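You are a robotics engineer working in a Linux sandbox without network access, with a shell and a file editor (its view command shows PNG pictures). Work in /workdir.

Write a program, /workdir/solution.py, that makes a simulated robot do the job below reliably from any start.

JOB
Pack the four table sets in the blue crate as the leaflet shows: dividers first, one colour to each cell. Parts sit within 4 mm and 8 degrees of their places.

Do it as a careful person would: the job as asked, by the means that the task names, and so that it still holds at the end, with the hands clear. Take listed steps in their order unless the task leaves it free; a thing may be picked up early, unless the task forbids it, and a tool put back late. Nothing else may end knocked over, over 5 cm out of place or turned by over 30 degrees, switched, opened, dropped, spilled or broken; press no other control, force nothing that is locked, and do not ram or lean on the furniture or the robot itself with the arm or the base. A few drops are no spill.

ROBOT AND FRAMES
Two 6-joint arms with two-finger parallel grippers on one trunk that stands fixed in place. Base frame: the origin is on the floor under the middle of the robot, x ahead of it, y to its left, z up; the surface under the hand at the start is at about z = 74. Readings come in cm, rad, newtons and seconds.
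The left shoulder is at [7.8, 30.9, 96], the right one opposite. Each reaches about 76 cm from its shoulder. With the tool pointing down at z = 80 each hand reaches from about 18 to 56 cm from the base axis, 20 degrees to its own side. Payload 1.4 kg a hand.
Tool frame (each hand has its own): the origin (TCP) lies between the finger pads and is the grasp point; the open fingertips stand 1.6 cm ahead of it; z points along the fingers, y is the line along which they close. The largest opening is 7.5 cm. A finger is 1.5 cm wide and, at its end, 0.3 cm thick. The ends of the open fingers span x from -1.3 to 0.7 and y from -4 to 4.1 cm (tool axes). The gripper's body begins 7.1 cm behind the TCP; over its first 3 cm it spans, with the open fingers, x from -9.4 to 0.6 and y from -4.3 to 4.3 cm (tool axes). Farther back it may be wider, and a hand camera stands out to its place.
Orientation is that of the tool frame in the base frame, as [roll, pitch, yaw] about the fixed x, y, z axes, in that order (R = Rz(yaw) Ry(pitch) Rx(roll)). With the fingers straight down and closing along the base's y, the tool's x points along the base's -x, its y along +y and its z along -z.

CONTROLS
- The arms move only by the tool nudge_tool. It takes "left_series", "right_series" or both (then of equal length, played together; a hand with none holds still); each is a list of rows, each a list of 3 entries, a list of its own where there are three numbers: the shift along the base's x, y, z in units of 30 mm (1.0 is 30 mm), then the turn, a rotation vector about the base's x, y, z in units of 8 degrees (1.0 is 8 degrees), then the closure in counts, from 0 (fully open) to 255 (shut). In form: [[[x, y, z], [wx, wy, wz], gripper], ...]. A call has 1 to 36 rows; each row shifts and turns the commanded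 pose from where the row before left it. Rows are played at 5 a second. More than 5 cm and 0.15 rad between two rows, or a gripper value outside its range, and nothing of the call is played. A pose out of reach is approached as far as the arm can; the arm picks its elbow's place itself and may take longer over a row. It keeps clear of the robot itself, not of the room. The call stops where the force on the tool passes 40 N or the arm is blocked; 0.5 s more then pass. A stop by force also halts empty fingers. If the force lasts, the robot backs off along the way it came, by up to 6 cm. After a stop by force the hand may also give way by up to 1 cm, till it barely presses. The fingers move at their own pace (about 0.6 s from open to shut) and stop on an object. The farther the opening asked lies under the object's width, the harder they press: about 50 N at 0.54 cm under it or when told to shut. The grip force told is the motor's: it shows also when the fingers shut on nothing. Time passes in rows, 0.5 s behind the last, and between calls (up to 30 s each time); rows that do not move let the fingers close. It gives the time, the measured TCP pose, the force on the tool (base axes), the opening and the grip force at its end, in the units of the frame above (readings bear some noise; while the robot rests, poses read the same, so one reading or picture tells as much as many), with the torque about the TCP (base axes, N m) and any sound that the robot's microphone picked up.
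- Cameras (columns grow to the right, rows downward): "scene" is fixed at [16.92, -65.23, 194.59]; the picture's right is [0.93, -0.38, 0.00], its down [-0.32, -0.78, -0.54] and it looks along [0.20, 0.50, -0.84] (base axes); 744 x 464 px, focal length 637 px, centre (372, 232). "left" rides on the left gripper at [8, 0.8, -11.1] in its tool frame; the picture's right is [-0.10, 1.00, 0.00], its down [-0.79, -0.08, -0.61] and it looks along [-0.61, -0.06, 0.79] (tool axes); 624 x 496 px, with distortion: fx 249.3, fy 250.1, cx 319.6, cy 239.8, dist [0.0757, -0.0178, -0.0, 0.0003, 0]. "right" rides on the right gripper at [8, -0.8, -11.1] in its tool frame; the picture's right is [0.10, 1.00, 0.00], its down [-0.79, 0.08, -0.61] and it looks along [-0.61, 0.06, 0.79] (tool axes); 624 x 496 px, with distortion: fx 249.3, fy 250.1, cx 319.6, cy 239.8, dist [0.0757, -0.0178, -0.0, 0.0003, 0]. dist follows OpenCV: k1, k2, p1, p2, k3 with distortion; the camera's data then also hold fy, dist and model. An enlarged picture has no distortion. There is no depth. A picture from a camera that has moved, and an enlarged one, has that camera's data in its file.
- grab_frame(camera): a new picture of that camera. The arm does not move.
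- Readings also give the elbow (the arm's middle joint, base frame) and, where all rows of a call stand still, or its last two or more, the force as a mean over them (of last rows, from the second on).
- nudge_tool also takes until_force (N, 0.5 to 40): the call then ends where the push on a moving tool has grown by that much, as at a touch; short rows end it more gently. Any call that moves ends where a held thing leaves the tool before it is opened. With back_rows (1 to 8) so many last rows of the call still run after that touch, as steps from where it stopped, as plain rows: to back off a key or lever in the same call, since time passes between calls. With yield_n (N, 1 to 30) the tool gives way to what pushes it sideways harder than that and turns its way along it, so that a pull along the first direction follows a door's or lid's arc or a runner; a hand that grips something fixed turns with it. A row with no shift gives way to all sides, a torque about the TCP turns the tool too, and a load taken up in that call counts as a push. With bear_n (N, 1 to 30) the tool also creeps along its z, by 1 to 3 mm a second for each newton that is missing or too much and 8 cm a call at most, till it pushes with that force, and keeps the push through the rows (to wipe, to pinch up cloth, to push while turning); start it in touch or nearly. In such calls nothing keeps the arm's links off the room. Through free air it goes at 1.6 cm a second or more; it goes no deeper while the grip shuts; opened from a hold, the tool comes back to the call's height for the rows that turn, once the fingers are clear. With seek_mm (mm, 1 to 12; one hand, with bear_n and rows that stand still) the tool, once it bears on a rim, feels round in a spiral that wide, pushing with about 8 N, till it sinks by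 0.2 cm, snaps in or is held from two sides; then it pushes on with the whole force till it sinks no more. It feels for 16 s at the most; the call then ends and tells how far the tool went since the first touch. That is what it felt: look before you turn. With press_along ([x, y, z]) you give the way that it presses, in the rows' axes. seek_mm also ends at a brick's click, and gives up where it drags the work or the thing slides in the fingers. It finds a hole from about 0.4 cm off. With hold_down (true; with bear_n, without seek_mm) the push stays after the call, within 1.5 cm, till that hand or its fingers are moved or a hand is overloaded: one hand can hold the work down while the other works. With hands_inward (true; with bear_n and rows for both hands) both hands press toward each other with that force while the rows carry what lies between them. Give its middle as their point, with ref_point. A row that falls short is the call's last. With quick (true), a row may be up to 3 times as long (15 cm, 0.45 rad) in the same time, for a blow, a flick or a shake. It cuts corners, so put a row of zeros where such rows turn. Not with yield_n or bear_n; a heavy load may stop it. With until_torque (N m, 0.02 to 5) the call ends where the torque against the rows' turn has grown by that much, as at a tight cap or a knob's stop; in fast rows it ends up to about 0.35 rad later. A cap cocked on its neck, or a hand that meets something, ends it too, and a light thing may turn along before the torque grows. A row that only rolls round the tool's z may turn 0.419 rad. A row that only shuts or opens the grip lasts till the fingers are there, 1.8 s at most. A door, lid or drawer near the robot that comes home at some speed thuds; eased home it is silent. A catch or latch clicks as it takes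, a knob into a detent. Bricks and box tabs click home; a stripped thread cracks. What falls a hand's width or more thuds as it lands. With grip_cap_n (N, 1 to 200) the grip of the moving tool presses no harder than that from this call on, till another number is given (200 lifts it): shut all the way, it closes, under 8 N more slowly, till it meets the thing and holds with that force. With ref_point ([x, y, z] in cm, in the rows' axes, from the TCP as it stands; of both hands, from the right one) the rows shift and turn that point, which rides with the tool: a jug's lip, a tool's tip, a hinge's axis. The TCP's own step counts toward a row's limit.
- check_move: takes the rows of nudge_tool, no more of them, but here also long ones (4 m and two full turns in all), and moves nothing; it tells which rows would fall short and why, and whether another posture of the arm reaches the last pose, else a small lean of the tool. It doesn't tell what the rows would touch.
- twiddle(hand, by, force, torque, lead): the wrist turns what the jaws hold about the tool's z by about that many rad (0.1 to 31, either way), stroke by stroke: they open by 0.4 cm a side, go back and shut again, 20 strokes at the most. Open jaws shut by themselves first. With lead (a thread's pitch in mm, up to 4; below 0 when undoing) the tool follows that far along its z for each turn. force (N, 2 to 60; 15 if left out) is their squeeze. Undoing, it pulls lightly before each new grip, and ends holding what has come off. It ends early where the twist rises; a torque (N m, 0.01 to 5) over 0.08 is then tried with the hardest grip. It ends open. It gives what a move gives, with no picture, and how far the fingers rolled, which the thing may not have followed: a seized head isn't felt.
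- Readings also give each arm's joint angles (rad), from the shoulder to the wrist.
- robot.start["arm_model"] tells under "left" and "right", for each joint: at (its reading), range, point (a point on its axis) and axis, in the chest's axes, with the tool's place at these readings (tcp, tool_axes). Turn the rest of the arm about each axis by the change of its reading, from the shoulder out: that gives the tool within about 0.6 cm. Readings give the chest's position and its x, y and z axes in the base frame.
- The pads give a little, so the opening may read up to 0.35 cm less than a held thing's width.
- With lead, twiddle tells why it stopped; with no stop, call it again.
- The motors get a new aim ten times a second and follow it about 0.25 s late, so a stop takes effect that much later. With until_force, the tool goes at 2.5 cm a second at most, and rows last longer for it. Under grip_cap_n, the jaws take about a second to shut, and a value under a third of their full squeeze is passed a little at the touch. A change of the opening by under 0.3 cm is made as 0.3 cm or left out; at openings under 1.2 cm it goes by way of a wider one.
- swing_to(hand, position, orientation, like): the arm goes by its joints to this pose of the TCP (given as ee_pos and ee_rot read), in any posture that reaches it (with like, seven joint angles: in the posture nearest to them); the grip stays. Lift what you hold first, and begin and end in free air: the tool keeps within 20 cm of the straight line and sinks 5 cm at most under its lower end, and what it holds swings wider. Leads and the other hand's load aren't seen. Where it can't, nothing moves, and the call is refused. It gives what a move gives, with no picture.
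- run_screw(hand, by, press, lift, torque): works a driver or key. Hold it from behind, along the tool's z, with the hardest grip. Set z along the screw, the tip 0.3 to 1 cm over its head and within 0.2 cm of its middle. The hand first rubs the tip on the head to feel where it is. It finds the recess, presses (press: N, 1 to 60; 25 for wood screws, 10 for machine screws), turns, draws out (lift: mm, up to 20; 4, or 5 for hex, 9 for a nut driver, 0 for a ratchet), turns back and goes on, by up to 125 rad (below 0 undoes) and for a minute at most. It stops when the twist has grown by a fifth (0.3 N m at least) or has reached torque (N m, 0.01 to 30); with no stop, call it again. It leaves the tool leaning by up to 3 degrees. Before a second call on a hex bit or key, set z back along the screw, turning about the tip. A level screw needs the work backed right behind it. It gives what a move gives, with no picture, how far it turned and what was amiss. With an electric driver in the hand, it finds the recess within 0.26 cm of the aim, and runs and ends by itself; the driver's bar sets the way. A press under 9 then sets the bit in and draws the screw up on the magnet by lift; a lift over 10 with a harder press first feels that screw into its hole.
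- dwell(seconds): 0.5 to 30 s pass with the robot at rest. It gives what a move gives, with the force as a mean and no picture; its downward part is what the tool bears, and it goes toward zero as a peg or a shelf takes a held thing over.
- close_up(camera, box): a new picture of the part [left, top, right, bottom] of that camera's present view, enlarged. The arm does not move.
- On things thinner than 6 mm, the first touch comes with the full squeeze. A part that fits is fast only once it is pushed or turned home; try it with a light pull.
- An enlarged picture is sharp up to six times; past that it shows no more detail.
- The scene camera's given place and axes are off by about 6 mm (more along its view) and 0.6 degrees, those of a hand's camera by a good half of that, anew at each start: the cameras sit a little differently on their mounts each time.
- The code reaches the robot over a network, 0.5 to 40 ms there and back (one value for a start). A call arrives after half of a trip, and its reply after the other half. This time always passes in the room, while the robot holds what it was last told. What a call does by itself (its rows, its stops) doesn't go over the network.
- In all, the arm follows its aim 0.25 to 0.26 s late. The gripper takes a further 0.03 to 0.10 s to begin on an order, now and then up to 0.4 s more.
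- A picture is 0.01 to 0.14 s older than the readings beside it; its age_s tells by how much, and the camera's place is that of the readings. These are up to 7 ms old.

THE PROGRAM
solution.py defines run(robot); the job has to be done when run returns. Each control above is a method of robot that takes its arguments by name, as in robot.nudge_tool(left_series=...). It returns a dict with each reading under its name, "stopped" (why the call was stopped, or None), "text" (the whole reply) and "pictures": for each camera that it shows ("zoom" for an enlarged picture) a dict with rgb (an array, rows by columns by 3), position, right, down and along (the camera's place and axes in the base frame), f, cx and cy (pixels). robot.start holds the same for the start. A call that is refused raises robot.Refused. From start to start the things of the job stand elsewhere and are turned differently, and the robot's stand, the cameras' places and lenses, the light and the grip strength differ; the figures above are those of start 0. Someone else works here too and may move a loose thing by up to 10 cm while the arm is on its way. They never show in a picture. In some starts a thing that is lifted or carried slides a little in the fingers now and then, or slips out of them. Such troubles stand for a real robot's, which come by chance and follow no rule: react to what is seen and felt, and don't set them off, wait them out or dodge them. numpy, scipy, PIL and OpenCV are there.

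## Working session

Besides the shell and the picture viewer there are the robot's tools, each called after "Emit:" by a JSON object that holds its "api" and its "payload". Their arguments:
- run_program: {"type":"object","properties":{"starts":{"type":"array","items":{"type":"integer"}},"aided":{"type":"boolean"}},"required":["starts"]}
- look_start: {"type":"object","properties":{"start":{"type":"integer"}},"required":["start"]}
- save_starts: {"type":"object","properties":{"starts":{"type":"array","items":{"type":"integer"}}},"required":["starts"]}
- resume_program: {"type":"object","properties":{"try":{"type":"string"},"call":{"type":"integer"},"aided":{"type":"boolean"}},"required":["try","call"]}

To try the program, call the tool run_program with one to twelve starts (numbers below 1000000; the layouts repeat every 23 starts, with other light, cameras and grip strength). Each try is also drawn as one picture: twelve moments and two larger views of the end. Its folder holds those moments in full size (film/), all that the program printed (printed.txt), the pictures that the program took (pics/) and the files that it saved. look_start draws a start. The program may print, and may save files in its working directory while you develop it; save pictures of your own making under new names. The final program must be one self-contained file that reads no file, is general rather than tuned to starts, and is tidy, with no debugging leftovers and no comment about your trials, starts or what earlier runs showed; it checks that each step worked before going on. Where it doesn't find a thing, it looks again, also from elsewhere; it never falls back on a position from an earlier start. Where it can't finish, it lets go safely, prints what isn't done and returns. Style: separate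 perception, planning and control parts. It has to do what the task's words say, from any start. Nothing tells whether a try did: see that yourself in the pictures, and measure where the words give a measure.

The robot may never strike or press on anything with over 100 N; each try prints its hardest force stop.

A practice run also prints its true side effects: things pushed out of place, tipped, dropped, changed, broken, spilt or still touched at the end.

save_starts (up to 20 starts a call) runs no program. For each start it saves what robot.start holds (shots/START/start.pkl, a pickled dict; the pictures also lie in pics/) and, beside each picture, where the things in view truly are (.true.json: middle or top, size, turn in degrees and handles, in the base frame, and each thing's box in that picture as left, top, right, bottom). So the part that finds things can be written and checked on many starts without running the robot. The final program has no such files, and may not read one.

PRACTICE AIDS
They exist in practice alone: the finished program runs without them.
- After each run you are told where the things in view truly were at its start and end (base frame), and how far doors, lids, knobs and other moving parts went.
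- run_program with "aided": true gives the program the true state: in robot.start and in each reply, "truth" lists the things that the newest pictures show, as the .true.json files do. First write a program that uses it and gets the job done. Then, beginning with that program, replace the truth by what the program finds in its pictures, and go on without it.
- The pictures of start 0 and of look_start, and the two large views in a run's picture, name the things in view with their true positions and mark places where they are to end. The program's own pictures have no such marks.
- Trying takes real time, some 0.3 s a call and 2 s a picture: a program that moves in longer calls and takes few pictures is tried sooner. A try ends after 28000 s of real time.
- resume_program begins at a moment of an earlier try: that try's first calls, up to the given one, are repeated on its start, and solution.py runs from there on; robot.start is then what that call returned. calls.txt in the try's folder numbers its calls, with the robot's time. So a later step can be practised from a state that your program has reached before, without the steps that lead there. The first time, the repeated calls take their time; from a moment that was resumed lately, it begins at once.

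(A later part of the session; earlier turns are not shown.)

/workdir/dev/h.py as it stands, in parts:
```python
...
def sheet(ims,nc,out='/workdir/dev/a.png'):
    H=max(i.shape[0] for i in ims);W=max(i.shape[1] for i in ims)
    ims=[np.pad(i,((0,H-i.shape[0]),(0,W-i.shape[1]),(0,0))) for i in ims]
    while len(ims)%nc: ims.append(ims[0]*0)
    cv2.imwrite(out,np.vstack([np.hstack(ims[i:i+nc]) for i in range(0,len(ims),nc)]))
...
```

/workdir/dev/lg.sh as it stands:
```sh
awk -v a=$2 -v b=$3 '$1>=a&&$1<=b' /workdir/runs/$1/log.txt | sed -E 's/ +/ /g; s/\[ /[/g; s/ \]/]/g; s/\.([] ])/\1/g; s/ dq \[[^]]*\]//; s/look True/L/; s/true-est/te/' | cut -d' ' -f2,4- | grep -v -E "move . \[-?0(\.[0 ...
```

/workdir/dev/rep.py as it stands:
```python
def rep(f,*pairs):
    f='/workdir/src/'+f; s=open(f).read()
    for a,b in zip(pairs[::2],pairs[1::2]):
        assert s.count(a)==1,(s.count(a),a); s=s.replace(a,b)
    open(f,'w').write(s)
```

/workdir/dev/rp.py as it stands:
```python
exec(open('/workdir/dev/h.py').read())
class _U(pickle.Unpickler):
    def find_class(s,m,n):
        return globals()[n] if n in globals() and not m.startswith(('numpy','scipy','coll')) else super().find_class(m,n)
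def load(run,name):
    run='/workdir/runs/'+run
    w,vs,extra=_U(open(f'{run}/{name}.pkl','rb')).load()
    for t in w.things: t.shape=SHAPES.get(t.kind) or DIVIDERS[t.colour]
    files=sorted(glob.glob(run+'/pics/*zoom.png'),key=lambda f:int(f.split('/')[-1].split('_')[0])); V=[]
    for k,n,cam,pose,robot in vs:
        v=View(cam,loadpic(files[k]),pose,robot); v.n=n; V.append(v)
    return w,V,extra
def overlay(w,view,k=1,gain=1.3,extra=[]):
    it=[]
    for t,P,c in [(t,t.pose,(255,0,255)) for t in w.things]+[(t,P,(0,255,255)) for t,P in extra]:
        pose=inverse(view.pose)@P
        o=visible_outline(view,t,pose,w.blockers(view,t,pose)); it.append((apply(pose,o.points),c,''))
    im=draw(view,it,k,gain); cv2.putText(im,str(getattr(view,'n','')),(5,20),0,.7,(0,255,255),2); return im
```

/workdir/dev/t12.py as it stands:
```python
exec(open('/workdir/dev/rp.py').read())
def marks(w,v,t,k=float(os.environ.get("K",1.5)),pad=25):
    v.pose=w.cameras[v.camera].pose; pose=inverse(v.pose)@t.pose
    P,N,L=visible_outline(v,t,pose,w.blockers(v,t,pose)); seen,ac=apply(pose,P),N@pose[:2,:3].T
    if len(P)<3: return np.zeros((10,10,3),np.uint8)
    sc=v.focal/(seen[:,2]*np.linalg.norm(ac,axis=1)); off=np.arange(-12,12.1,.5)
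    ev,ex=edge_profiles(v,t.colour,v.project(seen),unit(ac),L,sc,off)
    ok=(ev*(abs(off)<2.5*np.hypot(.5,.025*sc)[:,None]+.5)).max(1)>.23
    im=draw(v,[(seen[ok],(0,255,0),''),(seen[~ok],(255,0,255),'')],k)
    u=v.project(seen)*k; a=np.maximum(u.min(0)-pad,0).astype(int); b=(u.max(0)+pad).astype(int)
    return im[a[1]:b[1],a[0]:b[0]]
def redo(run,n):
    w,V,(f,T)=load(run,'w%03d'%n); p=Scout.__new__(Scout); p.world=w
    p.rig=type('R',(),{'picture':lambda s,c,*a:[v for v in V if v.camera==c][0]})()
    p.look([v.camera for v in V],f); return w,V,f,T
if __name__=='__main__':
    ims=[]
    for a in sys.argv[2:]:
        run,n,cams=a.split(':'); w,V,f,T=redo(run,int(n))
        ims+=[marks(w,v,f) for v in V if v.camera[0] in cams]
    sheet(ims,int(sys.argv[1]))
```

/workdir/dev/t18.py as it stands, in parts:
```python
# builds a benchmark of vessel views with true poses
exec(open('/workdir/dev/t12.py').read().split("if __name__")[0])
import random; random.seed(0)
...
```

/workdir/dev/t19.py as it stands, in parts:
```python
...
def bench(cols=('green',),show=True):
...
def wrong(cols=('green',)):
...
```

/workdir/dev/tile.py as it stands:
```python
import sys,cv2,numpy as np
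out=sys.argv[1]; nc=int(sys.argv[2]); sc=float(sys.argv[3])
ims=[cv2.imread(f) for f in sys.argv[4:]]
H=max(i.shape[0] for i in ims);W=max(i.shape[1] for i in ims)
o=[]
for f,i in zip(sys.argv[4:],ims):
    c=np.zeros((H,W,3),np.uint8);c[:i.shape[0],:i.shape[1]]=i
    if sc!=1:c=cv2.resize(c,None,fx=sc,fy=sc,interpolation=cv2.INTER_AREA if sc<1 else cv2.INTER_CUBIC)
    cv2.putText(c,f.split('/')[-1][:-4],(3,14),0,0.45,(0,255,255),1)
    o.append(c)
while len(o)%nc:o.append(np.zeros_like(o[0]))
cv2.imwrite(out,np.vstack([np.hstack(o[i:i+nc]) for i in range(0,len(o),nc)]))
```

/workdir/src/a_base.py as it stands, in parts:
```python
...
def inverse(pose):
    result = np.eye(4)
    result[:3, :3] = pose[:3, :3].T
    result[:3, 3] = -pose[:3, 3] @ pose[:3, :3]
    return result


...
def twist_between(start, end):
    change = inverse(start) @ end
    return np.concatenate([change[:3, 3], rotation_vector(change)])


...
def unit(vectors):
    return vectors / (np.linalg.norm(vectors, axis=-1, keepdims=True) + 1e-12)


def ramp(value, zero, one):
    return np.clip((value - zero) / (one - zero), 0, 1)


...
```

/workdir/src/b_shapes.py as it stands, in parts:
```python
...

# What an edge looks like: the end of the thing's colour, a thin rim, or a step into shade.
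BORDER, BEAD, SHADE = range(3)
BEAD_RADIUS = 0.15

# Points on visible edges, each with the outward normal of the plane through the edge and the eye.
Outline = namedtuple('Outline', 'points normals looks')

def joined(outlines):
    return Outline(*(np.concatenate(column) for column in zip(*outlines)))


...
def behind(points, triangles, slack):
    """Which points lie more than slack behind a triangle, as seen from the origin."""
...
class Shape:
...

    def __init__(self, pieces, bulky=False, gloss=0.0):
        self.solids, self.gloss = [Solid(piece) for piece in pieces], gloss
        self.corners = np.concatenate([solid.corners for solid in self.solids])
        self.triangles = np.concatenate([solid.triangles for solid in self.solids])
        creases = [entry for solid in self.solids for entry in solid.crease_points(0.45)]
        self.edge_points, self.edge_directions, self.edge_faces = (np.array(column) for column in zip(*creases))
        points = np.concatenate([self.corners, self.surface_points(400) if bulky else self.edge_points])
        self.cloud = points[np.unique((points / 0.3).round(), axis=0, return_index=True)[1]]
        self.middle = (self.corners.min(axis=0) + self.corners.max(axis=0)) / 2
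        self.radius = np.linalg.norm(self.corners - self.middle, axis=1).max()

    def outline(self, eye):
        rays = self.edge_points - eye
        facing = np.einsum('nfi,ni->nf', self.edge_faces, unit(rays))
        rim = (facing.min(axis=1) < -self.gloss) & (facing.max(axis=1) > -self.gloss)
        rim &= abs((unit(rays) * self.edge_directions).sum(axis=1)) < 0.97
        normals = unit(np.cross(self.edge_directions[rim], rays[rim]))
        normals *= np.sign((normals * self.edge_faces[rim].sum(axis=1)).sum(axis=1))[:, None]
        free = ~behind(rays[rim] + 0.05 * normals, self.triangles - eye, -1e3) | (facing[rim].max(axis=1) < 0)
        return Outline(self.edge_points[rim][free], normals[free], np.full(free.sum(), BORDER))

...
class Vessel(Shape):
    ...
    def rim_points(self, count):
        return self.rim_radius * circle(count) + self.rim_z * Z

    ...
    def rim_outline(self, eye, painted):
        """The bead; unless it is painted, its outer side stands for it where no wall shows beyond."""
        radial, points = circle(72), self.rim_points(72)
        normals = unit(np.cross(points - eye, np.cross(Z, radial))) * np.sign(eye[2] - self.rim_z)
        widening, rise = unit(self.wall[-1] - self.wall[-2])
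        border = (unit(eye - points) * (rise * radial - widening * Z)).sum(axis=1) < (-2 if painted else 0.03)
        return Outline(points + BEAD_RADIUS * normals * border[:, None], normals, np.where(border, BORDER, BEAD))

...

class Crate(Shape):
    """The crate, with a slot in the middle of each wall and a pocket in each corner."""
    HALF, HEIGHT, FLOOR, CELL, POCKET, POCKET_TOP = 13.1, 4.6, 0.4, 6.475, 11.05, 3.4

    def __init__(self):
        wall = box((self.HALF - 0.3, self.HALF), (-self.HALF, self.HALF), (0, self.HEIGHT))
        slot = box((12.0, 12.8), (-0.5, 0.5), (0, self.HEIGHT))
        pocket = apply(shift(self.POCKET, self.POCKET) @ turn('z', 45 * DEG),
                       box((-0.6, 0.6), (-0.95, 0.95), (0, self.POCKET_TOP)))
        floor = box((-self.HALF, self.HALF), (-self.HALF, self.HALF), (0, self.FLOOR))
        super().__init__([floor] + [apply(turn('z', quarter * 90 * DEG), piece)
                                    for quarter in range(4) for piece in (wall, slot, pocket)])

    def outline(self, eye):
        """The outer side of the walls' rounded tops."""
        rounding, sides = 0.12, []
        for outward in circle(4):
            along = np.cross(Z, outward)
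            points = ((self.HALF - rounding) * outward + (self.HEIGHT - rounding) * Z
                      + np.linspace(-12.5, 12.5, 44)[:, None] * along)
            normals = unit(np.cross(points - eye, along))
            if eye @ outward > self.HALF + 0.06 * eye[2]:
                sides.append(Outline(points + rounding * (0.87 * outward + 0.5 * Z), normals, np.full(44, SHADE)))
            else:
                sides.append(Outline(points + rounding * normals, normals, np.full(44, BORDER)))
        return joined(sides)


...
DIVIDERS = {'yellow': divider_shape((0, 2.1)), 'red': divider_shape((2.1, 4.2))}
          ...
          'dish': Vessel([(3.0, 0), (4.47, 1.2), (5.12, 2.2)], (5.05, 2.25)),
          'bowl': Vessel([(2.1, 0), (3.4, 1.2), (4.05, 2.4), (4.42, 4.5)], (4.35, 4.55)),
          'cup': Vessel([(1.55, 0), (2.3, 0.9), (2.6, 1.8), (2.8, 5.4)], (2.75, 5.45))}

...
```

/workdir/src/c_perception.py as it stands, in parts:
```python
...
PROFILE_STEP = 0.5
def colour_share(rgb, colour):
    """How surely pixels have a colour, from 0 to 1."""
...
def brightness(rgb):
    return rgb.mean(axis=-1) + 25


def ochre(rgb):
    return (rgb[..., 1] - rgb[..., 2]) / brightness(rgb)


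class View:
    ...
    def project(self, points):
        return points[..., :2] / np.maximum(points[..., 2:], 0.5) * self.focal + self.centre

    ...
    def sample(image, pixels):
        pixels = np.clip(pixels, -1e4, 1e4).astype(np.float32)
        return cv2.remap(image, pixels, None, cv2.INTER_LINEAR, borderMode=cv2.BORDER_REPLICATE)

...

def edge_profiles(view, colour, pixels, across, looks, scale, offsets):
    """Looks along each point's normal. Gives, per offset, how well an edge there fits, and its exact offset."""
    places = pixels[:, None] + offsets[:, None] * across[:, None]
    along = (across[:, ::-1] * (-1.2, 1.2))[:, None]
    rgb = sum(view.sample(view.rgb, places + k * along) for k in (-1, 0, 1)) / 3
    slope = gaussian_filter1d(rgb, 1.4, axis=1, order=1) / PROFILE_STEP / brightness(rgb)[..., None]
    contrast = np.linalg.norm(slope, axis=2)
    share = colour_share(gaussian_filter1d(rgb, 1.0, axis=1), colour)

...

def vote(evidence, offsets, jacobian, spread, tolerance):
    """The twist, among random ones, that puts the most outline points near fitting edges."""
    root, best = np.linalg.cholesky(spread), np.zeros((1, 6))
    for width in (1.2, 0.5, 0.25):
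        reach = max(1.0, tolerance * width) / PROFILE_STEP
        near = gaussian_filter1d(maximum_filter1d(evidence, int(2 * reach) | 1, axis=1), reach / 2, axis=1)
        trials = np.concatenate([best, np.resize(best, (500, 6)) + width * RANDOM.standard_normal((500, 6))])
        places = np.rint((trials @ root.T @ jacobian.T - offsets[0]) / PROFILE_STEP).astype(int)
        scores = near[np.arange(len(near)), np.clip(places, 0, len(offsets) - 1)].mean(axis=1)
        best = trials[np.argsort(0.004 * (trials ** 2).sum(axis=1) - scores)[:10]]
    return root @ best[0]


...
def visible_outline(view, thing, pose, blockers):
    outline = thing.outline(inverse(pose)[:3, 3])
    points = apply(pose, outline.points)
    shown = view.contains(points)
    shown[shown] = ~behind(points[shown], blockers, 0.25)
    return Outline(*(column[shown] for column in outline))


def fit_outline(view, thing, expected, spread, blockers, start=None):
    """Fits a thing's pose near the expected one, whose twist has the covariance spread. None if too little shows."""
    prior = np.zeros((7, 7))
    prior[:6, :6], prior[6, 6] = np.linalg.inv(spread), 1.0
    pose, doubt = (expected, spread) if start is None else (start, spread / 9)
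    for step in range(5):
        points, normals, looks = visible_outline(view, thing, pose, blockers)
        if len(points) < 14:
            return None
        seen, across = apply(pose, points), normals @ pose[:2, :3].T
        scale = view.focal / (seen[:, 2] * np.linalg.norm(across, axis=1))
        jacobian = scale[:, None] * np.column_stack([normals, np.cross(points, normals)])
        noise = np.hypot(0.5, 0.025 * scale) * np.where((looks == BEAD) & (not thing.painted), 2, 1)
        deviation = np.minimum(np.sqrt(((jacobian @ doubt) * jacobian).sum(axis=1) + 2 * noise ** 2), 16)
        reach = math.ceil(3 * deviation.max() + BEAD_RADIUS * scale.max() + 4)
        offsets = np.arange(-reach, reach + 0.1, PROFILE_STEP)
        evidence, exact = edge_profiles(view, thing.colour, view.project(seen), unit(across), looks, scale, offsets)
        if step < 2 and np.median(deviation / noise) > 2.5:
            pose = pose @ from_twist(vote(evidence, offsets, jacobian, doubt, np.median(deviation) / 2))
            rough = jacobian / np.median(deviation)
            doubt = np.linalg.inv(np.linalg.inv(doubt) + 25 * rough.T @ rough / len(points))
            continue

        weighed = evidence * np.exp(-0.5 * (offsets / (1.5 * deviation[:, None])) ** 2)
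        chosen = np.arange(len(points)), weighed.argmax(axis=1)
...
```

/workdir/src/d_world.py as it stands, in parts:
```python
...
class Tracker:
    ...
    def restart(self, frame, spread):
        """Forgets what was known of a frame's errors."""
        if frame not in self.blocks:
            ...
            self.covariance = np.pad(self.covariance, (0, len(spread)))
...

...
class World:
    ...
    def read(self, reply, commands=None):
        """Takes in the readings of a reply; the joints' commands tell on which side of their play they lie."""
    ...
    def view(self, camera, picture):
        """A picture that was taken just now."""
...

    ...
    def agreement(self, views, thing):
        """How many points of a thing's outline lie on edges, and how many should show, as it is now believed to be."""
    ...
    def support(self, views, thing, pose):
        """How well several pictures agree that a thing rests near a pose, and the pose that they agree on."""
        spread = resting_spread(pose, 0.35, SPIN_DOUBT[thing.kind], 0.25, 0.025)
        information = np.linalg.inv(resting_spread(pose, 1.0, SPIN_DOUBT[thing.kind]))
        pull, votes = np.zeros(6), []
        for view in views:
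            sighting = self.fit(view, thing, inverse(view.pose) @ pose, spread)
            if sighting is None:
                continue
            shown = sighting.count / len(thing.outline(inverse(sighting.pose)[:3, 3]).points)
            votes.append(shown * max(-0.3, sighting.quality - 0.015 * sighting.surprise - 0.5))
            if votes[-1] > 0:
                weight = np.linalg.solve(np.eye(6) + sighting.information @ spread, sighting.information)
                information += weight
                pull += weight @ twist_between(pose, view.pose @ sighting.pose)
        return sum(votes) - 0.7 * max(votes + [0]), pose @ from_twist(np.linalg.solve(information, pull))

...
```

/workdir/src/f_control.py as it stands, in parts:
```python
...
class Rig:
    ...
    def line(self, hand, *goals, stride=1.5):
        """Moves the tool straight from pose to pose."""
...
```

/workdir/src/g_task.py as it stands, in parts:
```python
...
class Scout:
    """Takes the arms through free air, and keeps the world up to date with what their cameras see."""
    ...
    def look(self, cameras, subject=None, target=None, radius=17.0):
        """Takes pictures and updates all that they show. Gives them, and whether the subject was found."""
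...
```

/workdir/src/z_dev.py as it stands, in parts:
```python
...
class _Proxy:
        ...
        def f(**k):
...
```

```bash
cd /workdir; for a in "303 312" "533 540" "405 414" "694 701"; do set -- $a; awk -v a=$1 -v b=$2 '$1>=a && $1<=b' runs/019_start4/log.txt | sed -E 's/ +/ /g; s/\[ /[/g; s/ \]/]/g' | cut -d' ' -f2,4- | cut -c1-150; echo; done;  sh dev/lg.sh 019_start2 266 280 150
```

```text
303 move l [-8.2 40.92 0.71] miss [-1.6 0.8 -2.8] dq [1 7 -1 5 9 -4] F [7 0 -2] 0.28
304 look True l:69/79,46/54 | d [1.2 3.7 0.1 1.4 0.4 0.5] true-est [1.2 -1. -0.6] tilt 3/2 
305 move l [0.19 -0.25 -5.34] miss [-3.1 -0.4 -1.5] dq [2 -2 5 6 6 1] F [0 -1 3] 0.28
307 look True l:82/98,44/55 r:91/101,58/64 | d [0.3 -0.7 -0.4 0.1 0.4 0.2] true-est [-0.2 -0.2 -0.3] tilt 1/1 
308 move l [0.73 0.14 0.33] miss [-1.6 -0.7 -1.1] dq [2 0 5 -2 1 0] F [1 1 2] 0.28
309 move l [0.1 0.09 0.04] miss [-0.7 1.5 -0.4] dq [0 -1 0 4 10 0] F [0 1 2] 0.28
310 move l [0.07 -0.14 0.06] miss [-0. 0.4 -0.5] dq [2 1 0 -1 8 -1] F [-1 0 1] 0.28
311 move l [-0.51 -0.09 -1.03] miss [1.9 0.3 1.9] dq [-1 -4 0 -5 -2 0] F [-4 0 5] 0.28
312 move l [-0.11 -0.02 -0.21] miss [1.8 0.4 1.9] dq [-2 -4 0 -6 -4 -1] F [-2 -1 6] 0.28
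312 DIPPED [2.8 2.3 0.6]

533 move l [-0.21 0.08 -5.76] miss [-0.8 0.2 -2.2] dq [-2 7 -1 -1 -2 3] F [1 0 4] 5.48
535 look False l:35/41,3/63 r:0/0,0/0 | d [0. 0. 0. 0. 0. 0.] true-est [-0.2 0.4 -1.4] tilt 1/0 
536 move l [0.3 0.32 0.32] miss [0.5 -0.7 0.3] dq [1 0 0 -1 -4 0] F [2 2 2] 5.48
537 move l [-0.08 0.09 -0.07] miss [-0.8 -1.7 -0.6] dq [-1 0 2 4 -7 0] F [2 0 1] 5.48
538 move l [0.07 0.14 0.09] miss [0.1 0.7 -0.2] dq [1 0 -1 -1 6 -1] F [1 2 1] 5.48
539 move l [-0.23 -0.3 -1.] miss [0.6 2.6 3.9] dq [-2 -8 -1 -3 2 1] F [-2 -3 6] 5.48
540 move l [-0.09 -0.12 -0.39] miss [1. 1. 3.6] dq [-2 -6 1 -5 -8 1] F [-3 -2 7] 5.48
540 DIPPED [-0.2 4.5 2.1]

405 grip 0 -> 0.41 59.1
406 move l [0.08 0.01 6.56] miss [-3.3 1. -1.6] dq [-2 -3 11 1 3 0] F [0 0 -5] 0.4
406 PUT gbow3 [6.47 6.47 0.9] cost 0.0 elbow 1.44
407 move l [0.58 -0.33 0.16] miss [-3.4 0.6 -2.1] dq [0 -2 10 2 8 1] F [-9 0 -1] 0.4
408 look True l:57/58,58/64 | d [0.2 -0.9 -4.6 0.6 0.9 -0.1] true-est [-4.7 1.1 3.5] tilt 3/2 
409 move l [0.12 -0.07 -5.14] miss [-0.8 0.4 -0.7] dq [0 3 -2 5 3 1] F [0 0 3] 0.4
411 look True l:41/45,59/63 r:100/117,62/79 | d [-0.9 0.9 1.8 0.1 -0. -0.1] true-est [-2.3 0.9 1.9] tilt 2/1 
412 move l [0.61 0. 0.08] miss [-3.3 -0. -0.6] dq [0 0 1 13 4 0] F [0 0 1] 0.4
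413 move l [0.33 0.01 0.04] miss [0.3 0.3 -0.3] dq [0 0 1 -2 1 -1] F [1 1 2] 0.4
414 move l [-0.4 -0.06 -1.09] miss [-1.5 0.2 0.4] dq [-1 -5 7 0 1 -2] F [0 1 3] 0.4
414 DIPPED [-1.9 0.4 -1.2]

694 look True l:54/55,46/63 | d [-2. -0.5 1.5 -0.3 0.1 -0.1] true-est [0.3 -1. -3.] tilt 1/1 
695 move l [0.07 -0.21 -6.02] miss [-2.1 0.4 -1.9] dq [1 -2 10 -2 1 -1] F [0 0 4] 5.51
697 look True l:36/39,39/63 r:97/99,29/29 | d [1.2 -0.2 -0.9 -0. 0.1 -0.] true-est [-0.8 0. -2.4] tilt 1/0 
698 move l [0.32 -0.21 0.08] miss [-1.2 1.1 -0.9] dq [-1 1 0 5 0 0] F [-2 0 1] 5.51
699 move l [0.11 -0.11 0.03] miss [-0. 0.3 0.] dq [0 0 0 1 1 1] F [-2 0 1] 5.51
700 move l [-0.24 0.06 -0.85] miss [1.7 -1.2 3.7] dq [2 -7 0 -4 0 0] F [-10 2 3] 5.51
701 move l [-0.11 0.03 -0.37] miss [1.2 -0.2 3.6] dq [0 -7 0 0 0 0] F [-1 0 5] 5.51
701 DIPPED [1.6 -1.6 2.1]

266 L l:148/154,72/88 r:55/63,69/82 | d [0.2 0.5 -0.1 -0.1 -0.1 0] 
266 PLACED gbow5 [-1 0.3 -0] tilt 0.6 misfit 0.24 
267 move r [-1.57 -32.45 15.93] miss [-0.1 -0.9 0.7] F [-6 2 -4] 7.47
267 PICK gbow5 left cost 0.0 [45.2 12.61 74.86] off 0.7 tilt 15 lean 14 elbow 1.55
268 move l [5.54 -19.28 -18.89] miss [-0.3 -2.7 1.7] F [-7 6 1] 1.87
269 L l:115/116,72/80 | d [0 0.3 -0 -0 -0.1 0] 
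270 move l [0.63 0.64 -3.6] miss [-1.9 0.3 1.1] F [0 -2 4] 1.87
271 L l:108/109,50/75 | d [-0.9 -1.2 -0 -0.1 0.1 0] 
272 move l [0.68 0.14 0.09] miss [-1.9 -0.6 -0.4] F [0 -1 2] 1.87
274 move l [-0.23 0.16 -0.63] miss [0.2 0.1 1.4] F [-1 0 3] 1.87
276 grip 0 -> 0.0 38.3
276 SETBACK the fingers missed the green bowl
278 grip 1.5 -> 1.5 0.0
279 move l [-1.21 -1.2 6.25] miss [0.9 -0.6 1] F [0 2 -4] 1.5
280 move r [8.92 1.53 4.44] miss [-0.4 0.2 0.5] F [-2 0 3] 7.47
280 PICK gbow5 left cost 0.0 [45.34 12.64 74.85] off -0.7 tilt 15 lean -13 elbow 1.94
```

```bash
cd /workdir; grep -h -B0 -E "PICK|grip 0 " runs/019_start*/log.txt | awk '/PICK/{n=$4 " " $5 " " $(NF-4) " " $(NF-2)} /grip/{printf "%s:%s/%s; ", n,$6,$7}'; echo; sed -n 272,279p runs/019_start2/calls.txt | cut -c1-200; ls runs/019_start2/ov27* runs/019_start2/ov28*; python3 dev/tile.py dev/a.png 2 0.55 runs/019_start2/ov271.jpg runs/019_start2/ov284.jpg
```

```text
ydiv10 right 35 -9:0.23/50.3; rdiv15 right 22 -13:0.25/49.6; wdis0 left 38 -33:0.31/50.0; gdis4 left 33 -33:0.4/50.1; gdis2 left 33 -33:0.23/50.0; wdis1 left 33 33:0.22/50.2; gbow5 right 15 -14:0.48/49.9; gbow5 left 15 14:0.0/38.3; gbow5 left 15 -13:0.64/49.7; wbow11 right 15 14:0.51/49.9; wbow9 right 15 -14:0.52/49.6; gbow6 right 15 -14:0.42/49.8; gbow6 right 15 14:0.34/49.3; wcup8 left 44 -0:5.5/49.5; wcup8 right 35 0:5.66/50.1; gcup12 left 35 0:5.66/49.9; gcup12 right 12 -1:5.66/50.3; wcup3 left 35 0:5.68/49.4; gcup7 left 35 1:5.51/50.1; gcup7 left 35 -0:5.66/49.8; gspo17 right 20 -0:3.55/50.6; wspo13 right 10 3:0.94/50.3; wspo16 right 35 -4:0.92/50.1; gspo14 right 5 4:0.94/49.9; ydiv8 right 45 -10:0.2/59.2; ydiv8 left 8 19:0.22/58.7; rdiv15 right 35 -18:0.34/58.9; rdiv15 left 22 20:0.22/58.9; wdis5 left 33 34:0.42/59.2; wdis2 left 33 -33:0.24/58.9;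 gdis0 left 33 -33:0.22/58.3; gdis4 left 33 -32:0.41/58.7; wbow1 left 35 -14:0.28/58.8; wbow1 left 15 14:0.5/59.1; wbow16 left 15 -14:0.49/59.4; gbow3 left 15 -14:0.5/59.2; gbow3 left 15 -14:0.41/59.1; gbow3 left 15 -14:0.38/58.9; gbow3 left 15 14:0.36/58.9; gbow13 left 15 -14:0.52/59.3; gbow13 left 15 -14:0.53/58.8; wcup7 left 55 -0:5.48/58.7; wcup7 left 12 -0:5.5/59.3; gcup11 left 44 0:5.48/58.4; gcup11 left 24 1:5.65/58.6; gcup9 left 35 -0:5.63/59.1; wcup6 left 35 0:5.5/58.8; wcup6 left 24 -0:5.51/59.0; 
272 430.8 s nudge_tool
273 432.1 s nudge_tool
274 434.5 s nudge_tool
275 435.8 s nudge_tool
276 437.1 s nudge_tool
277 438.6 s dwell
278 439.9 s nudge_tool
279 442.8 s nudge_tool
runs/019_start2/ov271.jpg
runs/019_start2/ov282.jpg
runs/019_start2/ov283.jpg
runs/019_start2/ov284.jpg
runs/019_start2/ov285.jpg
runs/019_start2/ov287.jpg
```

View /workdir/dev/a.png

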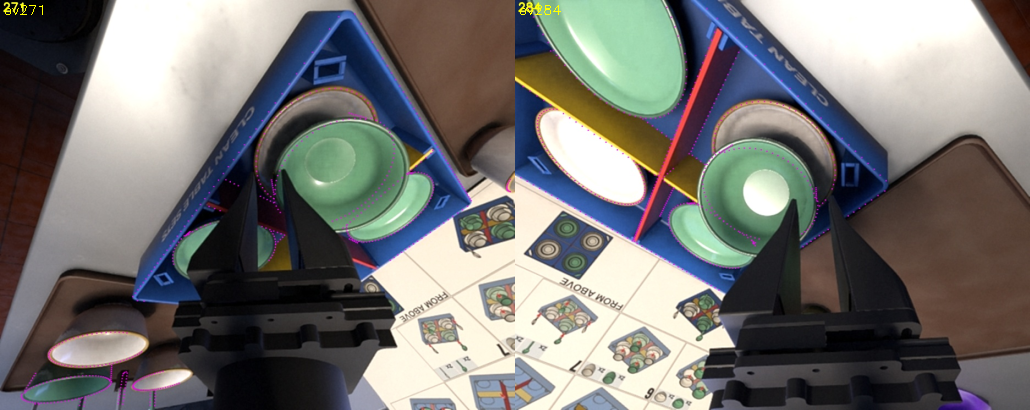

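```bash
cd /workdir; sh dev/lg.sh 019_start2 596 622 130; echo; sh dev/lg.sh 019_start2 656 709 130 | grep -v "move r \[-\?0\.[0-2][0-9]* -\?0\.[0-2][0-9]* -\?0\.[0-2]"; echo;  sh dev/lg.sh 019_start2 826 848 130
```

```text
596 move l [-23.13 4.2 18.85] miss [-1.1 0.3 2.4] F [6 0 3] 7.5
596 PICK gspo17 right cost 1.5 [52.48 -39.44 74.5] off -0.8 tilt 20 lean -0 elbow 1.33
597 move r [26.84 -19.84 -13.57] miss [1.1 -0.8 0.2] F [-11 1 -3] 5.76
598 L r:0/0,49/55 | d [0.6 -0.5 0 -0 0 -0.3] 
599 move r [-0.27 -0.02 -4.18] miss [1.2 -2.5 0.8] F [1 0 3] 5.76
601 L r:0/0,42/43 s:0/0,36/62 | d [-0.7 -0.3 -0.1 0.1 0 -0.6] 
602 move r [-0.13 0.03 -0.53] miss [-0.8 0.2 -0.5] F [-1 0 2] 5.76
603 grip 0 -> 3.55 50.6
604 move r [0.18 -0.02 6.54] miss [-1.8 0.8 0.6] F [0 0 -5] 3.55
604 PUT gspo17 [-11.05 -11.05 0.4] cost 0.1 elbow 1.78
605 move r [-13.33 34.91 0.17] miss [-4.6 -0.3 0.5] F [-7 -5 -2] 3.55
607 L l:89/105,22/32 r:102/111,43/66 | d [-2.2 -1.7 0.9 -1.1 1.2 -6.8] 
608 move r [0.23 0.6 -2.83] miss [-0.9 -0.4 -1.7] F [-1 0 2] 3.55
611 L s:78/78,0/0 l:87/99,17/22 r:99/110,39/69 | d [-7.5 -27.4 2 -15.5 0.7 -13] 
612 move r [-0.65 1.65 0.36] miss [0.7 0 0.1] F [0 0 2] 3.55
614 move r [-0.29 -0.21 -1.8] miss [3.9 3.2 3.3] F [-1 -1 3] 3.55
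615 move r [0.93 -1.88 -2.47] miss [6 0.2 1] F [1 1 3] 3.55
616 grip 5.2 -> 5.25 0.0
617 TEXT None ['heard: thud']
617 move r [1.27 -0.6 4.83] miss [-1.2 0.5 0.9] F [-1 0 -4] 5.25
619 look False l:86/99,10/59 r:99/120,48/69 | d [22.5 -3.1 2.5 9.6 -6.4 13.2] 
622 look False s:70/70,0/0 l:86/98,9/49 r:93/120,52/68 | d [5.3 0.2 5.6 -0.1 -4.5 12.4] 
622 SETBACK the green spoon is not where it was

656 move l [-2.66 7.96 0.32] miss [-0.4 -1.9 1.7] F [0 -2 -5] 7.5
656 PICK wspo13 right cost 0.1 [47.08 -39.23 74.47] off 0.3 tilt 10 lean 3 elbow 1.48
657 move r [28.67 14.96 -13.47] miss [0.2 0.8 -0.3] F [-10 -1 -1] 3.19
658 L r:0/0,45/51 | d [-0 -0.4 -0 0 0 -0.5] te [-6.7 -0.6 -1.6] tilt 5/4 
659 move r [-0.51 -0.1 -3.89] miss [-0.8 -1 0.6] F [1 0 3] 3.19
661 L r:0/0,33/60 s:0/0,30/49 | d [-0.9 -0.1 -0.1 0 0 -0.7] te [-5.7 -0.4 -1.6] tilt 5/4 
663 move r [-0.13 0.01 -0.45] miss [0.6 0.4 -0.8] F [-1 -1 3] 3.19
664 grip 0 -> 0.94 50.3
665 move r [0.8 0.01 6.54] miss [-1.2 1.5 -3] F [-1 0 -4] 0.94
665 PUT wspo13 [-11.05 -11.05 0.4] cost 0.1 elbow 1.46
666 move r [-9.5 36.49 0.69] miss [-0.1 -0.8 -1.7] F [10 3 1] 0.94
668 L l:47/53,42/46 r:76/94,21/42 | d [5 3.3 0.3 2.4 -2.9 0.7] te [0.1 1.7 0.9] tilt 3/4 
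669 move r [0.03 0.44 -2.39] miss [-0.7 -0.7 0] F [9 4 1] 0.94
672 L s:76/76,0/0 l:49/59,43/47 r:61/66,12/38 | d [1 -0.2 1.1 -0 -0.6 0.4] te [-0.2 1.4 0.1] tilt 2/1 
673 move r [0.43 0.07 -0.08] miss [-0.3 0.7 -0.8] F [6 2 0] 0.94
675 move r [-0.28 -0.15 -1.46] miss [1.2 0.9 7.6] F [-7 -3 4] 0.94
676 move r [-0.19 -0.1 -0.94] miss [2.2 1.2 8.7] F [-6 -4 6] 0.92
677 move r [-0.1 -0 0.85] miss [-2.5 -0.3 -1.3] F [8 3 0] 0.92
680 L s:75/75,0/0 l:49/57,36/46 r:47/64,13/38 | d [0.1 -0.3 0.1 -0.1 -0 0.2] te [0.2 1.6 0.1] tilt 2/1 
681 move r [0.4 0.22 0.01] miss [-0.1 -0.5 -0.7] F [3 0 0] 0.92
687 move r [-0.26 -0.14 -1.34] miss [2.2 2 7.9] F [-9 -4 4] 0.92
688 move r [-0.2 -0.11 -0.96] miss [2.1 1.5 8.8] F [-5 -4 7] 0.92
689 move r [-0.1 -0.18 0.81] miss [2.1 -0.7 -0.2] F [0 0 -4] 0.92
692 L s:74/74,0/0 l:50/59,44/48 r:47/65,13/37 | d [0.6 0.6 0.3 0.2 -0.4 0.1] te [-0.4 1.9 -0.6] tilt 2/1 
693 move r [-0.3 -0.16 -1.56] miss [2.3 1.3 8] F [-4 -2 5] 0.92
694 move r [-0.2 -0.11 -0.99] miss [1.5 1.8 9] F [-7 -4 6] 0.92
695 move r [-0.05 -0.08 0.82] miss [0.9 -1.1 -2.3] F [8 3 -1] 0.92
698 L s:73/73,0/0 l:48/57,39/43 r:57/62,13/19 | d [6.1 10.4 1 5.9 -3.1 -1.2] te [-1.3 6.6 -1] tilt 2/7 
699 move r [0.19 1.1 0.55] miss [0.5 0.7 -0.8] F [6 3 1] 0.92
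701 move r [-0.31 -0.17 -1.63] miss [0.7 0.5 1.5] F [-2 -1 2] 0.92
702 move r [0 -0.82 -2.41] miss [1.7 1.9 1.5] F [-1 0 4] 0.92
703 grip 2.6 -> 2.63 0.1
704 move r [-0.45 -0.52 4.95] miss [0.1 -0 -2.2] F [-1 1 -4] 2.63
706 look False l:48/55,1/50 r:68/73,5/34 | d [0 0 0 0 0 0] 
709 look False s:71/71,0/0 l:49/55,0/49 r:68/73,7/35 | d [0 0 0 0 0 0] 
709 SETBACK the white spoon is not where it was

826 move r [0.72 -0.07 6.65] miss [-0 0.5 -1.9] F [-1 0 -4] 0.94
826 PUT gspo14 [-11.05 -11.05 0.4] cost 0.4 elbow 1.52
827 move r [-3.9 36.33 0.51] miss [1 -0.4 -0.5] F [-6 -5 -2] 0.94
829 L l:123/131,37/46 r:81/93,21/50 | d [6.9 6.7 0.9 3.3 -4.1 -0] te [-1.7 3.3 -0.5] tilt 2/5 
830 move r [-0.17 0.47 -2.79] miss [-1.8 0.2 -1.8] F [6 5 0] 0.94
833 look False s:79/80,0/0 l:100/107,32/41 r:41/81,10/48 | d [10.3 14.7 -1.1 9.3 -3.3 -15.1] te [-0.7 10.2 0.6] tilt 4/10 
834 move r [0.23 1.17 0.36] miss [0.7 1.2 -1.2] F [6 4 1] 0.94
840 move r [-0.24 -0.16 -1.34] miss [0.8 0.4 -0.2] F [-3 -3 1] 0.92
841 move r [0.32 -1.33 -2.19] miss [0.4 -0.1 0.6] F [1 1 3] 0.92
842 grip 2.6 -> 2.63 0.1
843 move r [-0.32 -0.68 4.95] miss [-0.8 0.5 -1.1] F [-2 0 -3] 2.63
845 look False l:75/80,39/63 r:69/77,4/28 | d [-4.5 -5.8 -2.9 7 10.3 3.7] te [4.9 -2.2 -22] tilt 63/12 
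848 L s:79/80,0/0 l:71/75,35/58 r:68/80,18/28 | d [0 1.3 -14.9 -7 6.5 -3] te [-0.1 8.2 -6] tilt 63/17 
848 PLACED gspo14 [3.2 7.1 -17.3] tilt 16.7 misfit 5.91 te [-0.1 8.2 -6] tilt 63/17
```

```bash
cd /workdir; python3 - <<'EOF'
s=open('dev/t12.py').read()
s=s.replace("pad=25","pad=int(os.environ.get('PAD',25))")
open('dev/t12.py','w').write(s)
EOF
PAD=60 K=1.7 python3 dev/t12.py 4 019_start2:607:lr 019_start2:611:lr 019_start2:668:lr 019_start2:672:lr 019_start2:829:lr 019_start2:833:lr
```

```text
(no output)
```

View /workdir/dev/a.png

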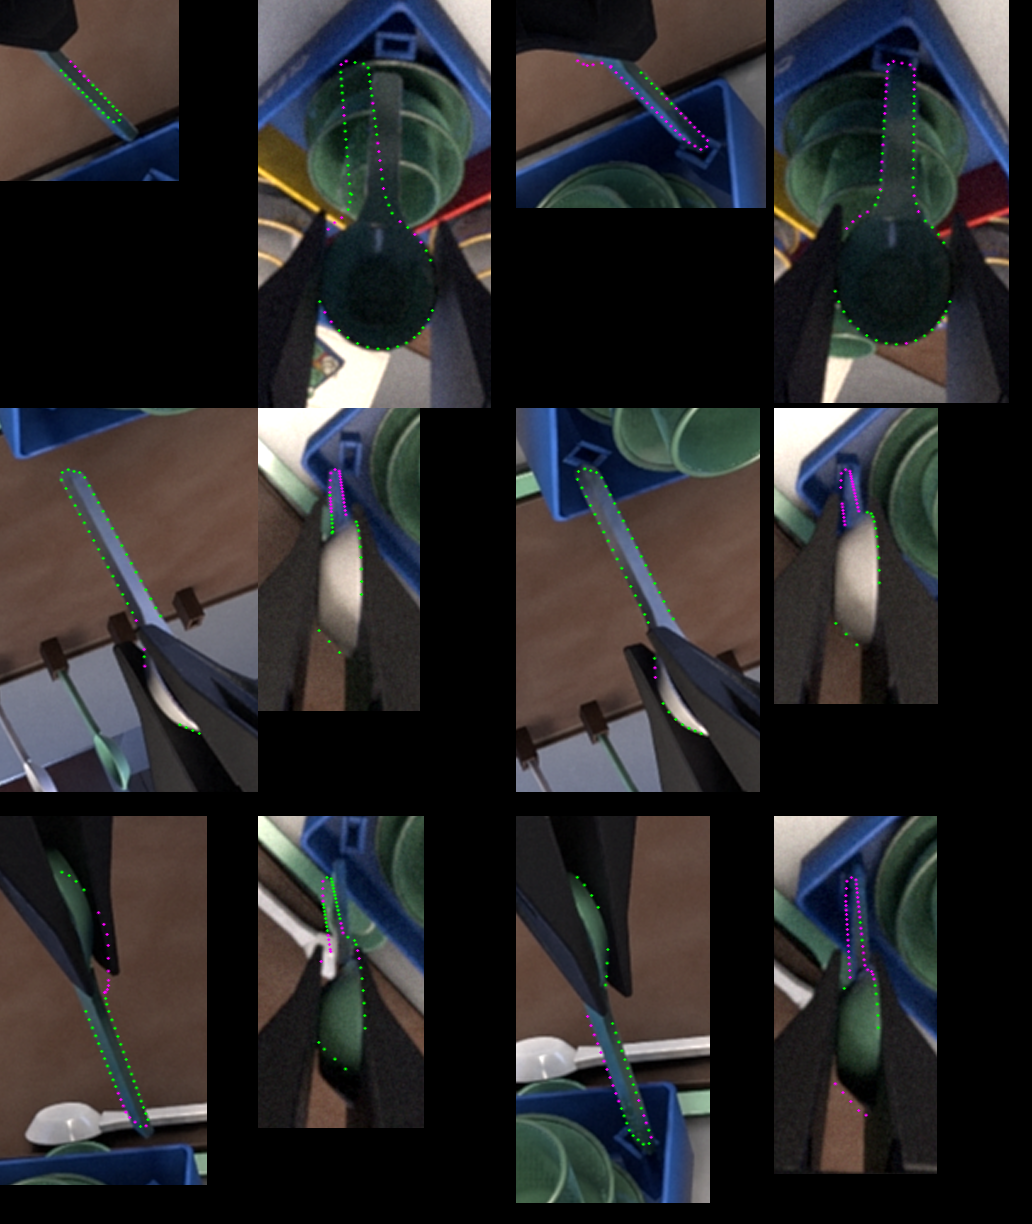

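```bash
cd /workdir; cp -r src src_v3; cat > /tmp/e.py <<'EOF'
exec(open('/workdir/dev/rep.py').read())
s=open('src/c_perception.py').read(); a=s.index('def edge_profiles'); b=s.index('def vote')
s=s[:a]+'''class Profiles:
    """The colours along the normals of an outline's points, and what they tell of edges; scale is in pixels per cm."""

    def __init__(self, view, pixels, across, scale, offsets):
        places = pixels[:, None] + offsets[:, None] * across[:, None]
        along = (across[:, ::-1] * (-1, 1) * np.maximum(0.16 * scale, 1.2)[:, None])[:, None]
        rgb = sum(view.sample(view.rgb, places + k * along) for k in np.linspace(-1, 1, 5)) / 5
        self.offsets, self.bead = offsets, BEAD_RADIUS * scale
        self.rgb = gaussian_filter1d(rgb, 1.0, axis=1)
        self.slope = gaussian_filter1d(rgb, 1.4, axis=1, order=1) / PROFILE_STEP / brightness(rgb)[..., None]

    def beside(self, values, distance):
        steps = np.rint(np.reshape(distance, (-1, 1)) / PROFILE_STEP).astype(int)
        return np.take_along_axis(values, np.clip(np.arange(len(self.offsets)) + steps, 0, len(self.offsets) - 1), 1)

    def sides(self, colour):
        """How surely a colour lies just inside and just outside of each offset."""
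        share = colour_share(self.rgb, colour)
        return self.beside(share, -2), self.beside(share, 2.5)

    def edges(self, thing, shaded):
        """Gives, per offset, how well an edge of a thing there fits, and that edge's exact offset."""
        if thing.round:
            strength, match = self.painted_bead() if thing.painted else self.plain_bead(thing.colour)
        elif thing.kind == 'spoon':
            strength, match = self.glazed_edge(thing.colour)
        else:
            strength, match = np.where(shaded[:, None], self.step_into_shade(thing.colour), self.border(thing.colour))
        before, after = self.beside(strength, -PROFILE_STEP), self.beside(strength, PROFILE_STEP)
        peaks = (strength > before) & (strength > after)
        fractions = peaks * (after - before) / np.maximum(4 * strength - 2 * (before + after), 1e-9)
        return peaks * match * strength / (strength + 0.04), self.offsets + PROFILE_STEP * fractions

    def border(self, colour):
        inside, outside = self.sides(colour)
        match = inside * (1 - (0.45 if colour == 'dark' else 1.0) * outside)
        if colour in DIVIDERS:
            # Over the crate, a divider's glossy side takes on so much blue that only the crate's own blue tells its end.
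            inside, outside = self.sides('blue')
            match = np.maximum(match, 0.8 * outside * (1 - inside))
        return np.linalg.norm(self.slope, axis=2), match

    def step_into_shade(self, colour):
        return np.maximum(-self.slope.sum(axis=2) / 1.7, 0), np.maximum(*self.sides(colour))

    def glazed_edge(self, colour):
        """Glaze mirrors its surroundings, so any clear edge may be the one."""
        inside, outside = self.sides(colour)
        return np.maximum(np.linalg.norm(self.slope, axis=2) - 0.035, 0), 0.65 + 0.35 * (inside - 0.6 * outside)

    def painted_bead(self):
        tint = ochre(self.rgb)
        core = sum(self.beside(tint, k * self.bead) for k in np.linspace(-1, 1, 7)) / 7
        flanks = self.beside(tint, -self.bead - 2), self.beside(tint, self.bead + 2)
        return np.maximum(core - sum(flanks) / 2, 0), ramp(core - np.maximum(*flanks), 0.01, 0.06)

    def plain_bead(self, colour):
        """Two edges that run on side by side, next to the vessel's smooth inside, which may lie in deep shade."""
        contrast = np.linalg.norm(gaussian_filter1d(self.slope, 0.8, axis=0), axis=2)
        both = np.sqrt(self.beside(contrast, -self.bead) * self.beside(contrast, self.bead))
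        unrest = (self.beside(contrast, -2 * self.bead - 2) + self.beside(contrast, -3 * self.bead - 3)) / 2
        glaze = np.maximum(colour_share(self.rgb, colour), 0.6 * ramp(brightness(self.rgb), 50, 40))
        return np.maximum(both - unrest - 0.05, 0), self.beside(glaze, -self.bead - 2)


'''+s[b:]
open('src/c_perception.py','w').write(s)
rep('c_perception.py', "points, normals, looks = visible", "points, normals, shaded = visible",
" * np.where((looks == BEAD) & (not thing.painted), 2, 1)", "",
"edge_profiles(view, thing.colour, view.project(seen), unit(across), looks, scale, offsets)", "Profiles(view, view.project(seen), unit(across), scale, offsets).edges(thing, shaded)")
s=open('src/b_shapes.py').read(); a=s.index('    def outline(self, eye):\n        return joined([self.rim'); b=s.index('class Crate')
s=s[:a]+'''    def outline(self, eye):
        """The bead's middle line. From below, the wall hides its far side."""
        points, side = self.rim_points(72), np.sign(eye[2] - self.rim_z)
        normals = side * unit(np.cross(points - eye, np.cross(Z, points)))
        free = np.full(72, True) if side > 0 else ~behind(points - eye, self.triangles - eye, 1.0)
        return Outline(points[free], normals[free], np.full(free.sum(), False))


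'''+s[b:]
open('src/b_shapes.py','w').write(s)
rep('b_shapes.py', '''# What an edge looks like: the end of the thing's colour, a thin rim, or a step into shade.
BORDER, BEAD, SHADE = range(3)
''', '',
'''# Points on visible edges, each with the outward normal of the plane through the edge and the eye.
Outline = namedtuple('Outline', 'points normals looks')''', '''# Points on visible edges, each with the outward normal of the plane through the edge and the eye, and with whether
# the thing goes on beyond it, in shade.
Outline = namedtuple('Outline', 'points normals shaded')''',
"np.full(44, SHADE)", "np.full(44, True)", "np.full(44, BORDER)", "np.full(44, False)",
'''        rim = (facing.min(axis=1) < -self.gloss) & (facing.max(axis=1) > -self.gloss)
''', '''        rim = (facing.min(axis=1) < -self.gloss) & ((facing.max(axis=1) > -self.gloss) | self.ridges)
''', "np.full(free.sum(), BORDER)", "np.full(free.sum(), False)",
'''    def __init__(self, pieces, bulky=False, gloss=0.0):''', '''    def __init__(self, pieces, bulky=False, gloss=0.0, ridged=False):''',
'''        points = np.concatenate([self.corners, self.surface''', '''        self.ridges = ridged & (abs(self.edge_directions[:, 2]) > 0.999) & (abs(self.edge_faces.prod(axis=1)).sum(axis=1) < 0.01)
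        points = np.concatenate([self.corners, self.surface''',
"(4.42, 4.5)], (4.35, 4.55))", "(4.42, 4.5)], (4.365, 4.65))", "(2.75, 5.45))", "(2.75, 5.65))")
rep('d_world.py', '''
    def outline(self, eye):
        return self.shape.rim_outline(eye, True) if self.painted else self.shape.outline(eye)
''', '', "len(thing.outline(", "len(thing.shape.outline(")
rep('c_perception.py', "outline = thing.outline(", "outline = thing.shape.outline(")
s=open('dev/t12.py').read()
s=s.replace("edge_profiles(v,t.colour,v.project(seen),unit(ac),L,sc,off)","Profiles(v,v.project(seen),unit(ac),sc,off).edges(t,L)")
open('dev/t12.py','w').write(s)
EOF
python3 /tmp/e.py; python3 -c "
exec(open('dev/t19.py').read())
for c in ('green','white'):
    bad=bench([c]); print(np.percentile([b[0] for b in bad],[50,80,95]).round(2)); wrong([c])
" | grep -v far
cat > dev/t20.py <<'EOF'
# replays a series of looks of one held thing, carrying its estimate along
exec(open('/workdir/dev/t12.py').read().split("if __name__")[0])
ims=[]
for a in sys.argv[2:]:
    run,ns,cams=a.split(':'); prev=None
    for n in ns.split(','):
        show=not n.endswith('-'); n=int(n.rstrip('-'))
        w,V,(f,T)=load(run,'w%03d'%n); p=Scout.__new__(Scout); p.world=w
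        if prev: f.local=prev[0]; w.tracker.restart(f,prev[1])
        p.rig=type('R',(),{'picture':lambda s,c,*a:[v for v in V if v.camera==c][0]})()
        b=f.local; res=p.look([v.camera for v in V],f)[1]; bl=w.tracker.blocks[f]; prev=f.local,w.tracker.covariance[bl,bl]
        print(n,res,[(v.camera[0],'%d/%d'%w.agreement([v],f)) for v in V],(twist_between(inverse(f.grasp.holding) if f.holder else b,f.local)*[10,10,10,57,57,57]).round(1))
        if show: ims+=[marks(w,v,f) for v in V if v.camera[0] in cams]
if ims: sheet(ims,int(sys.argv[1]))
EOF
PAD=40 K=1.5 python3 dev/t20.py 6 019_start2:607,611:lr 019_start2:668,672-,680-,692-,698:lr 019_start2:829,833:lr
```

```text
green bowl near   32 med [0.13 0.24 0.52 0.06 0.12 0.98] p85 [0.7 0.6 1.7 1.8 1.1] q10 0.87
green cup  near   15 med [-0.02 -0.17  0.71 -0.42 -0.11  0.98] p85 [0.9 0.9 2.6 1.4 1.8] q10 0.54
green dish near   38 med [-0.05 -0.14  0.52  0.2  -0.43  0.92] p85 [0.8 0.6 1.8 0.9 1.3] q10 0.83
[0.99 1.6  2.49]
   right q [0.62 0.76 0.89 0.96] wrong q [0.   0.43 0.67] recover [0.7 1.1 2. ] fail 0.027
white bowl near   35 med [ 0.   -0.04 -0.51 -0.13  0.04  0.9 ] p85 [1.1 0.7 2.2 1.5 1. ] q10 0.76
white cup  near   29 med [-0.07  0.16 -0.64 -0.11 -0.43  0.75] p85 [1.2 0.9 2.  0.8 1.1] q10 0.53
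white dish near   52 med [-0.07  0.03  0.01 -0.08 -0.06  0.94] p85 [0.9 1.  1.6 1.  0.7] q10 0.73
[0.96 1.55 2.52]
   right q [0.57 0.62 0.78 0.94] wrong q [0.   0.   0.22] recover [0.7 1.1 1.8] fail 0.012
607 True [('l', '31/33'), ('r', '54/67')] [ 0.8  1.   0.8  0.5 -0.3 -5.1]
611 True [('s', '0/0'), ('l', '34/41'), ('r', '51/67')] [ 1.   0.7  0.9  0.3 -0.2 -4.8]
668 True [('l', '45/45'), ('r', '40/43')] [ 3.7  0.6  0.2  0.8 -2.3  1.8]
672 True [('s', '0/0'), ('l', '47/48'), ('r', '34/44')] [ 4.3  0.8  0.6  1.  -2.6  1.6]
680 True [('s', '0/0'), ('l', '45/45'), ('r', '39/44')] [ 4.2  0.5  0.7  0.9 -2.5  1.5]
692 True [('s', '0/0'), ('l', '46/47'), ('r', '41/45')] [ 4.3  0.1  0.6  0.6 -2.6  1.3]
698 True [('s', '0/0'), ('l', '47/47'), ('r', '40/44')] [ 4.6  0.4  0.9  0.9 -2.7  1.1]
829 True [('l', '44/45'), ('r', '42/52')] [ 3.7 -0.1  0.   0.2 -2.4  0.5]
833 True [('s', '0/0'), ('l', '43/44'), ('r', '48/55')] [ 3.9 -0.3  0.7 -0.1 -2.8  2. ]
```

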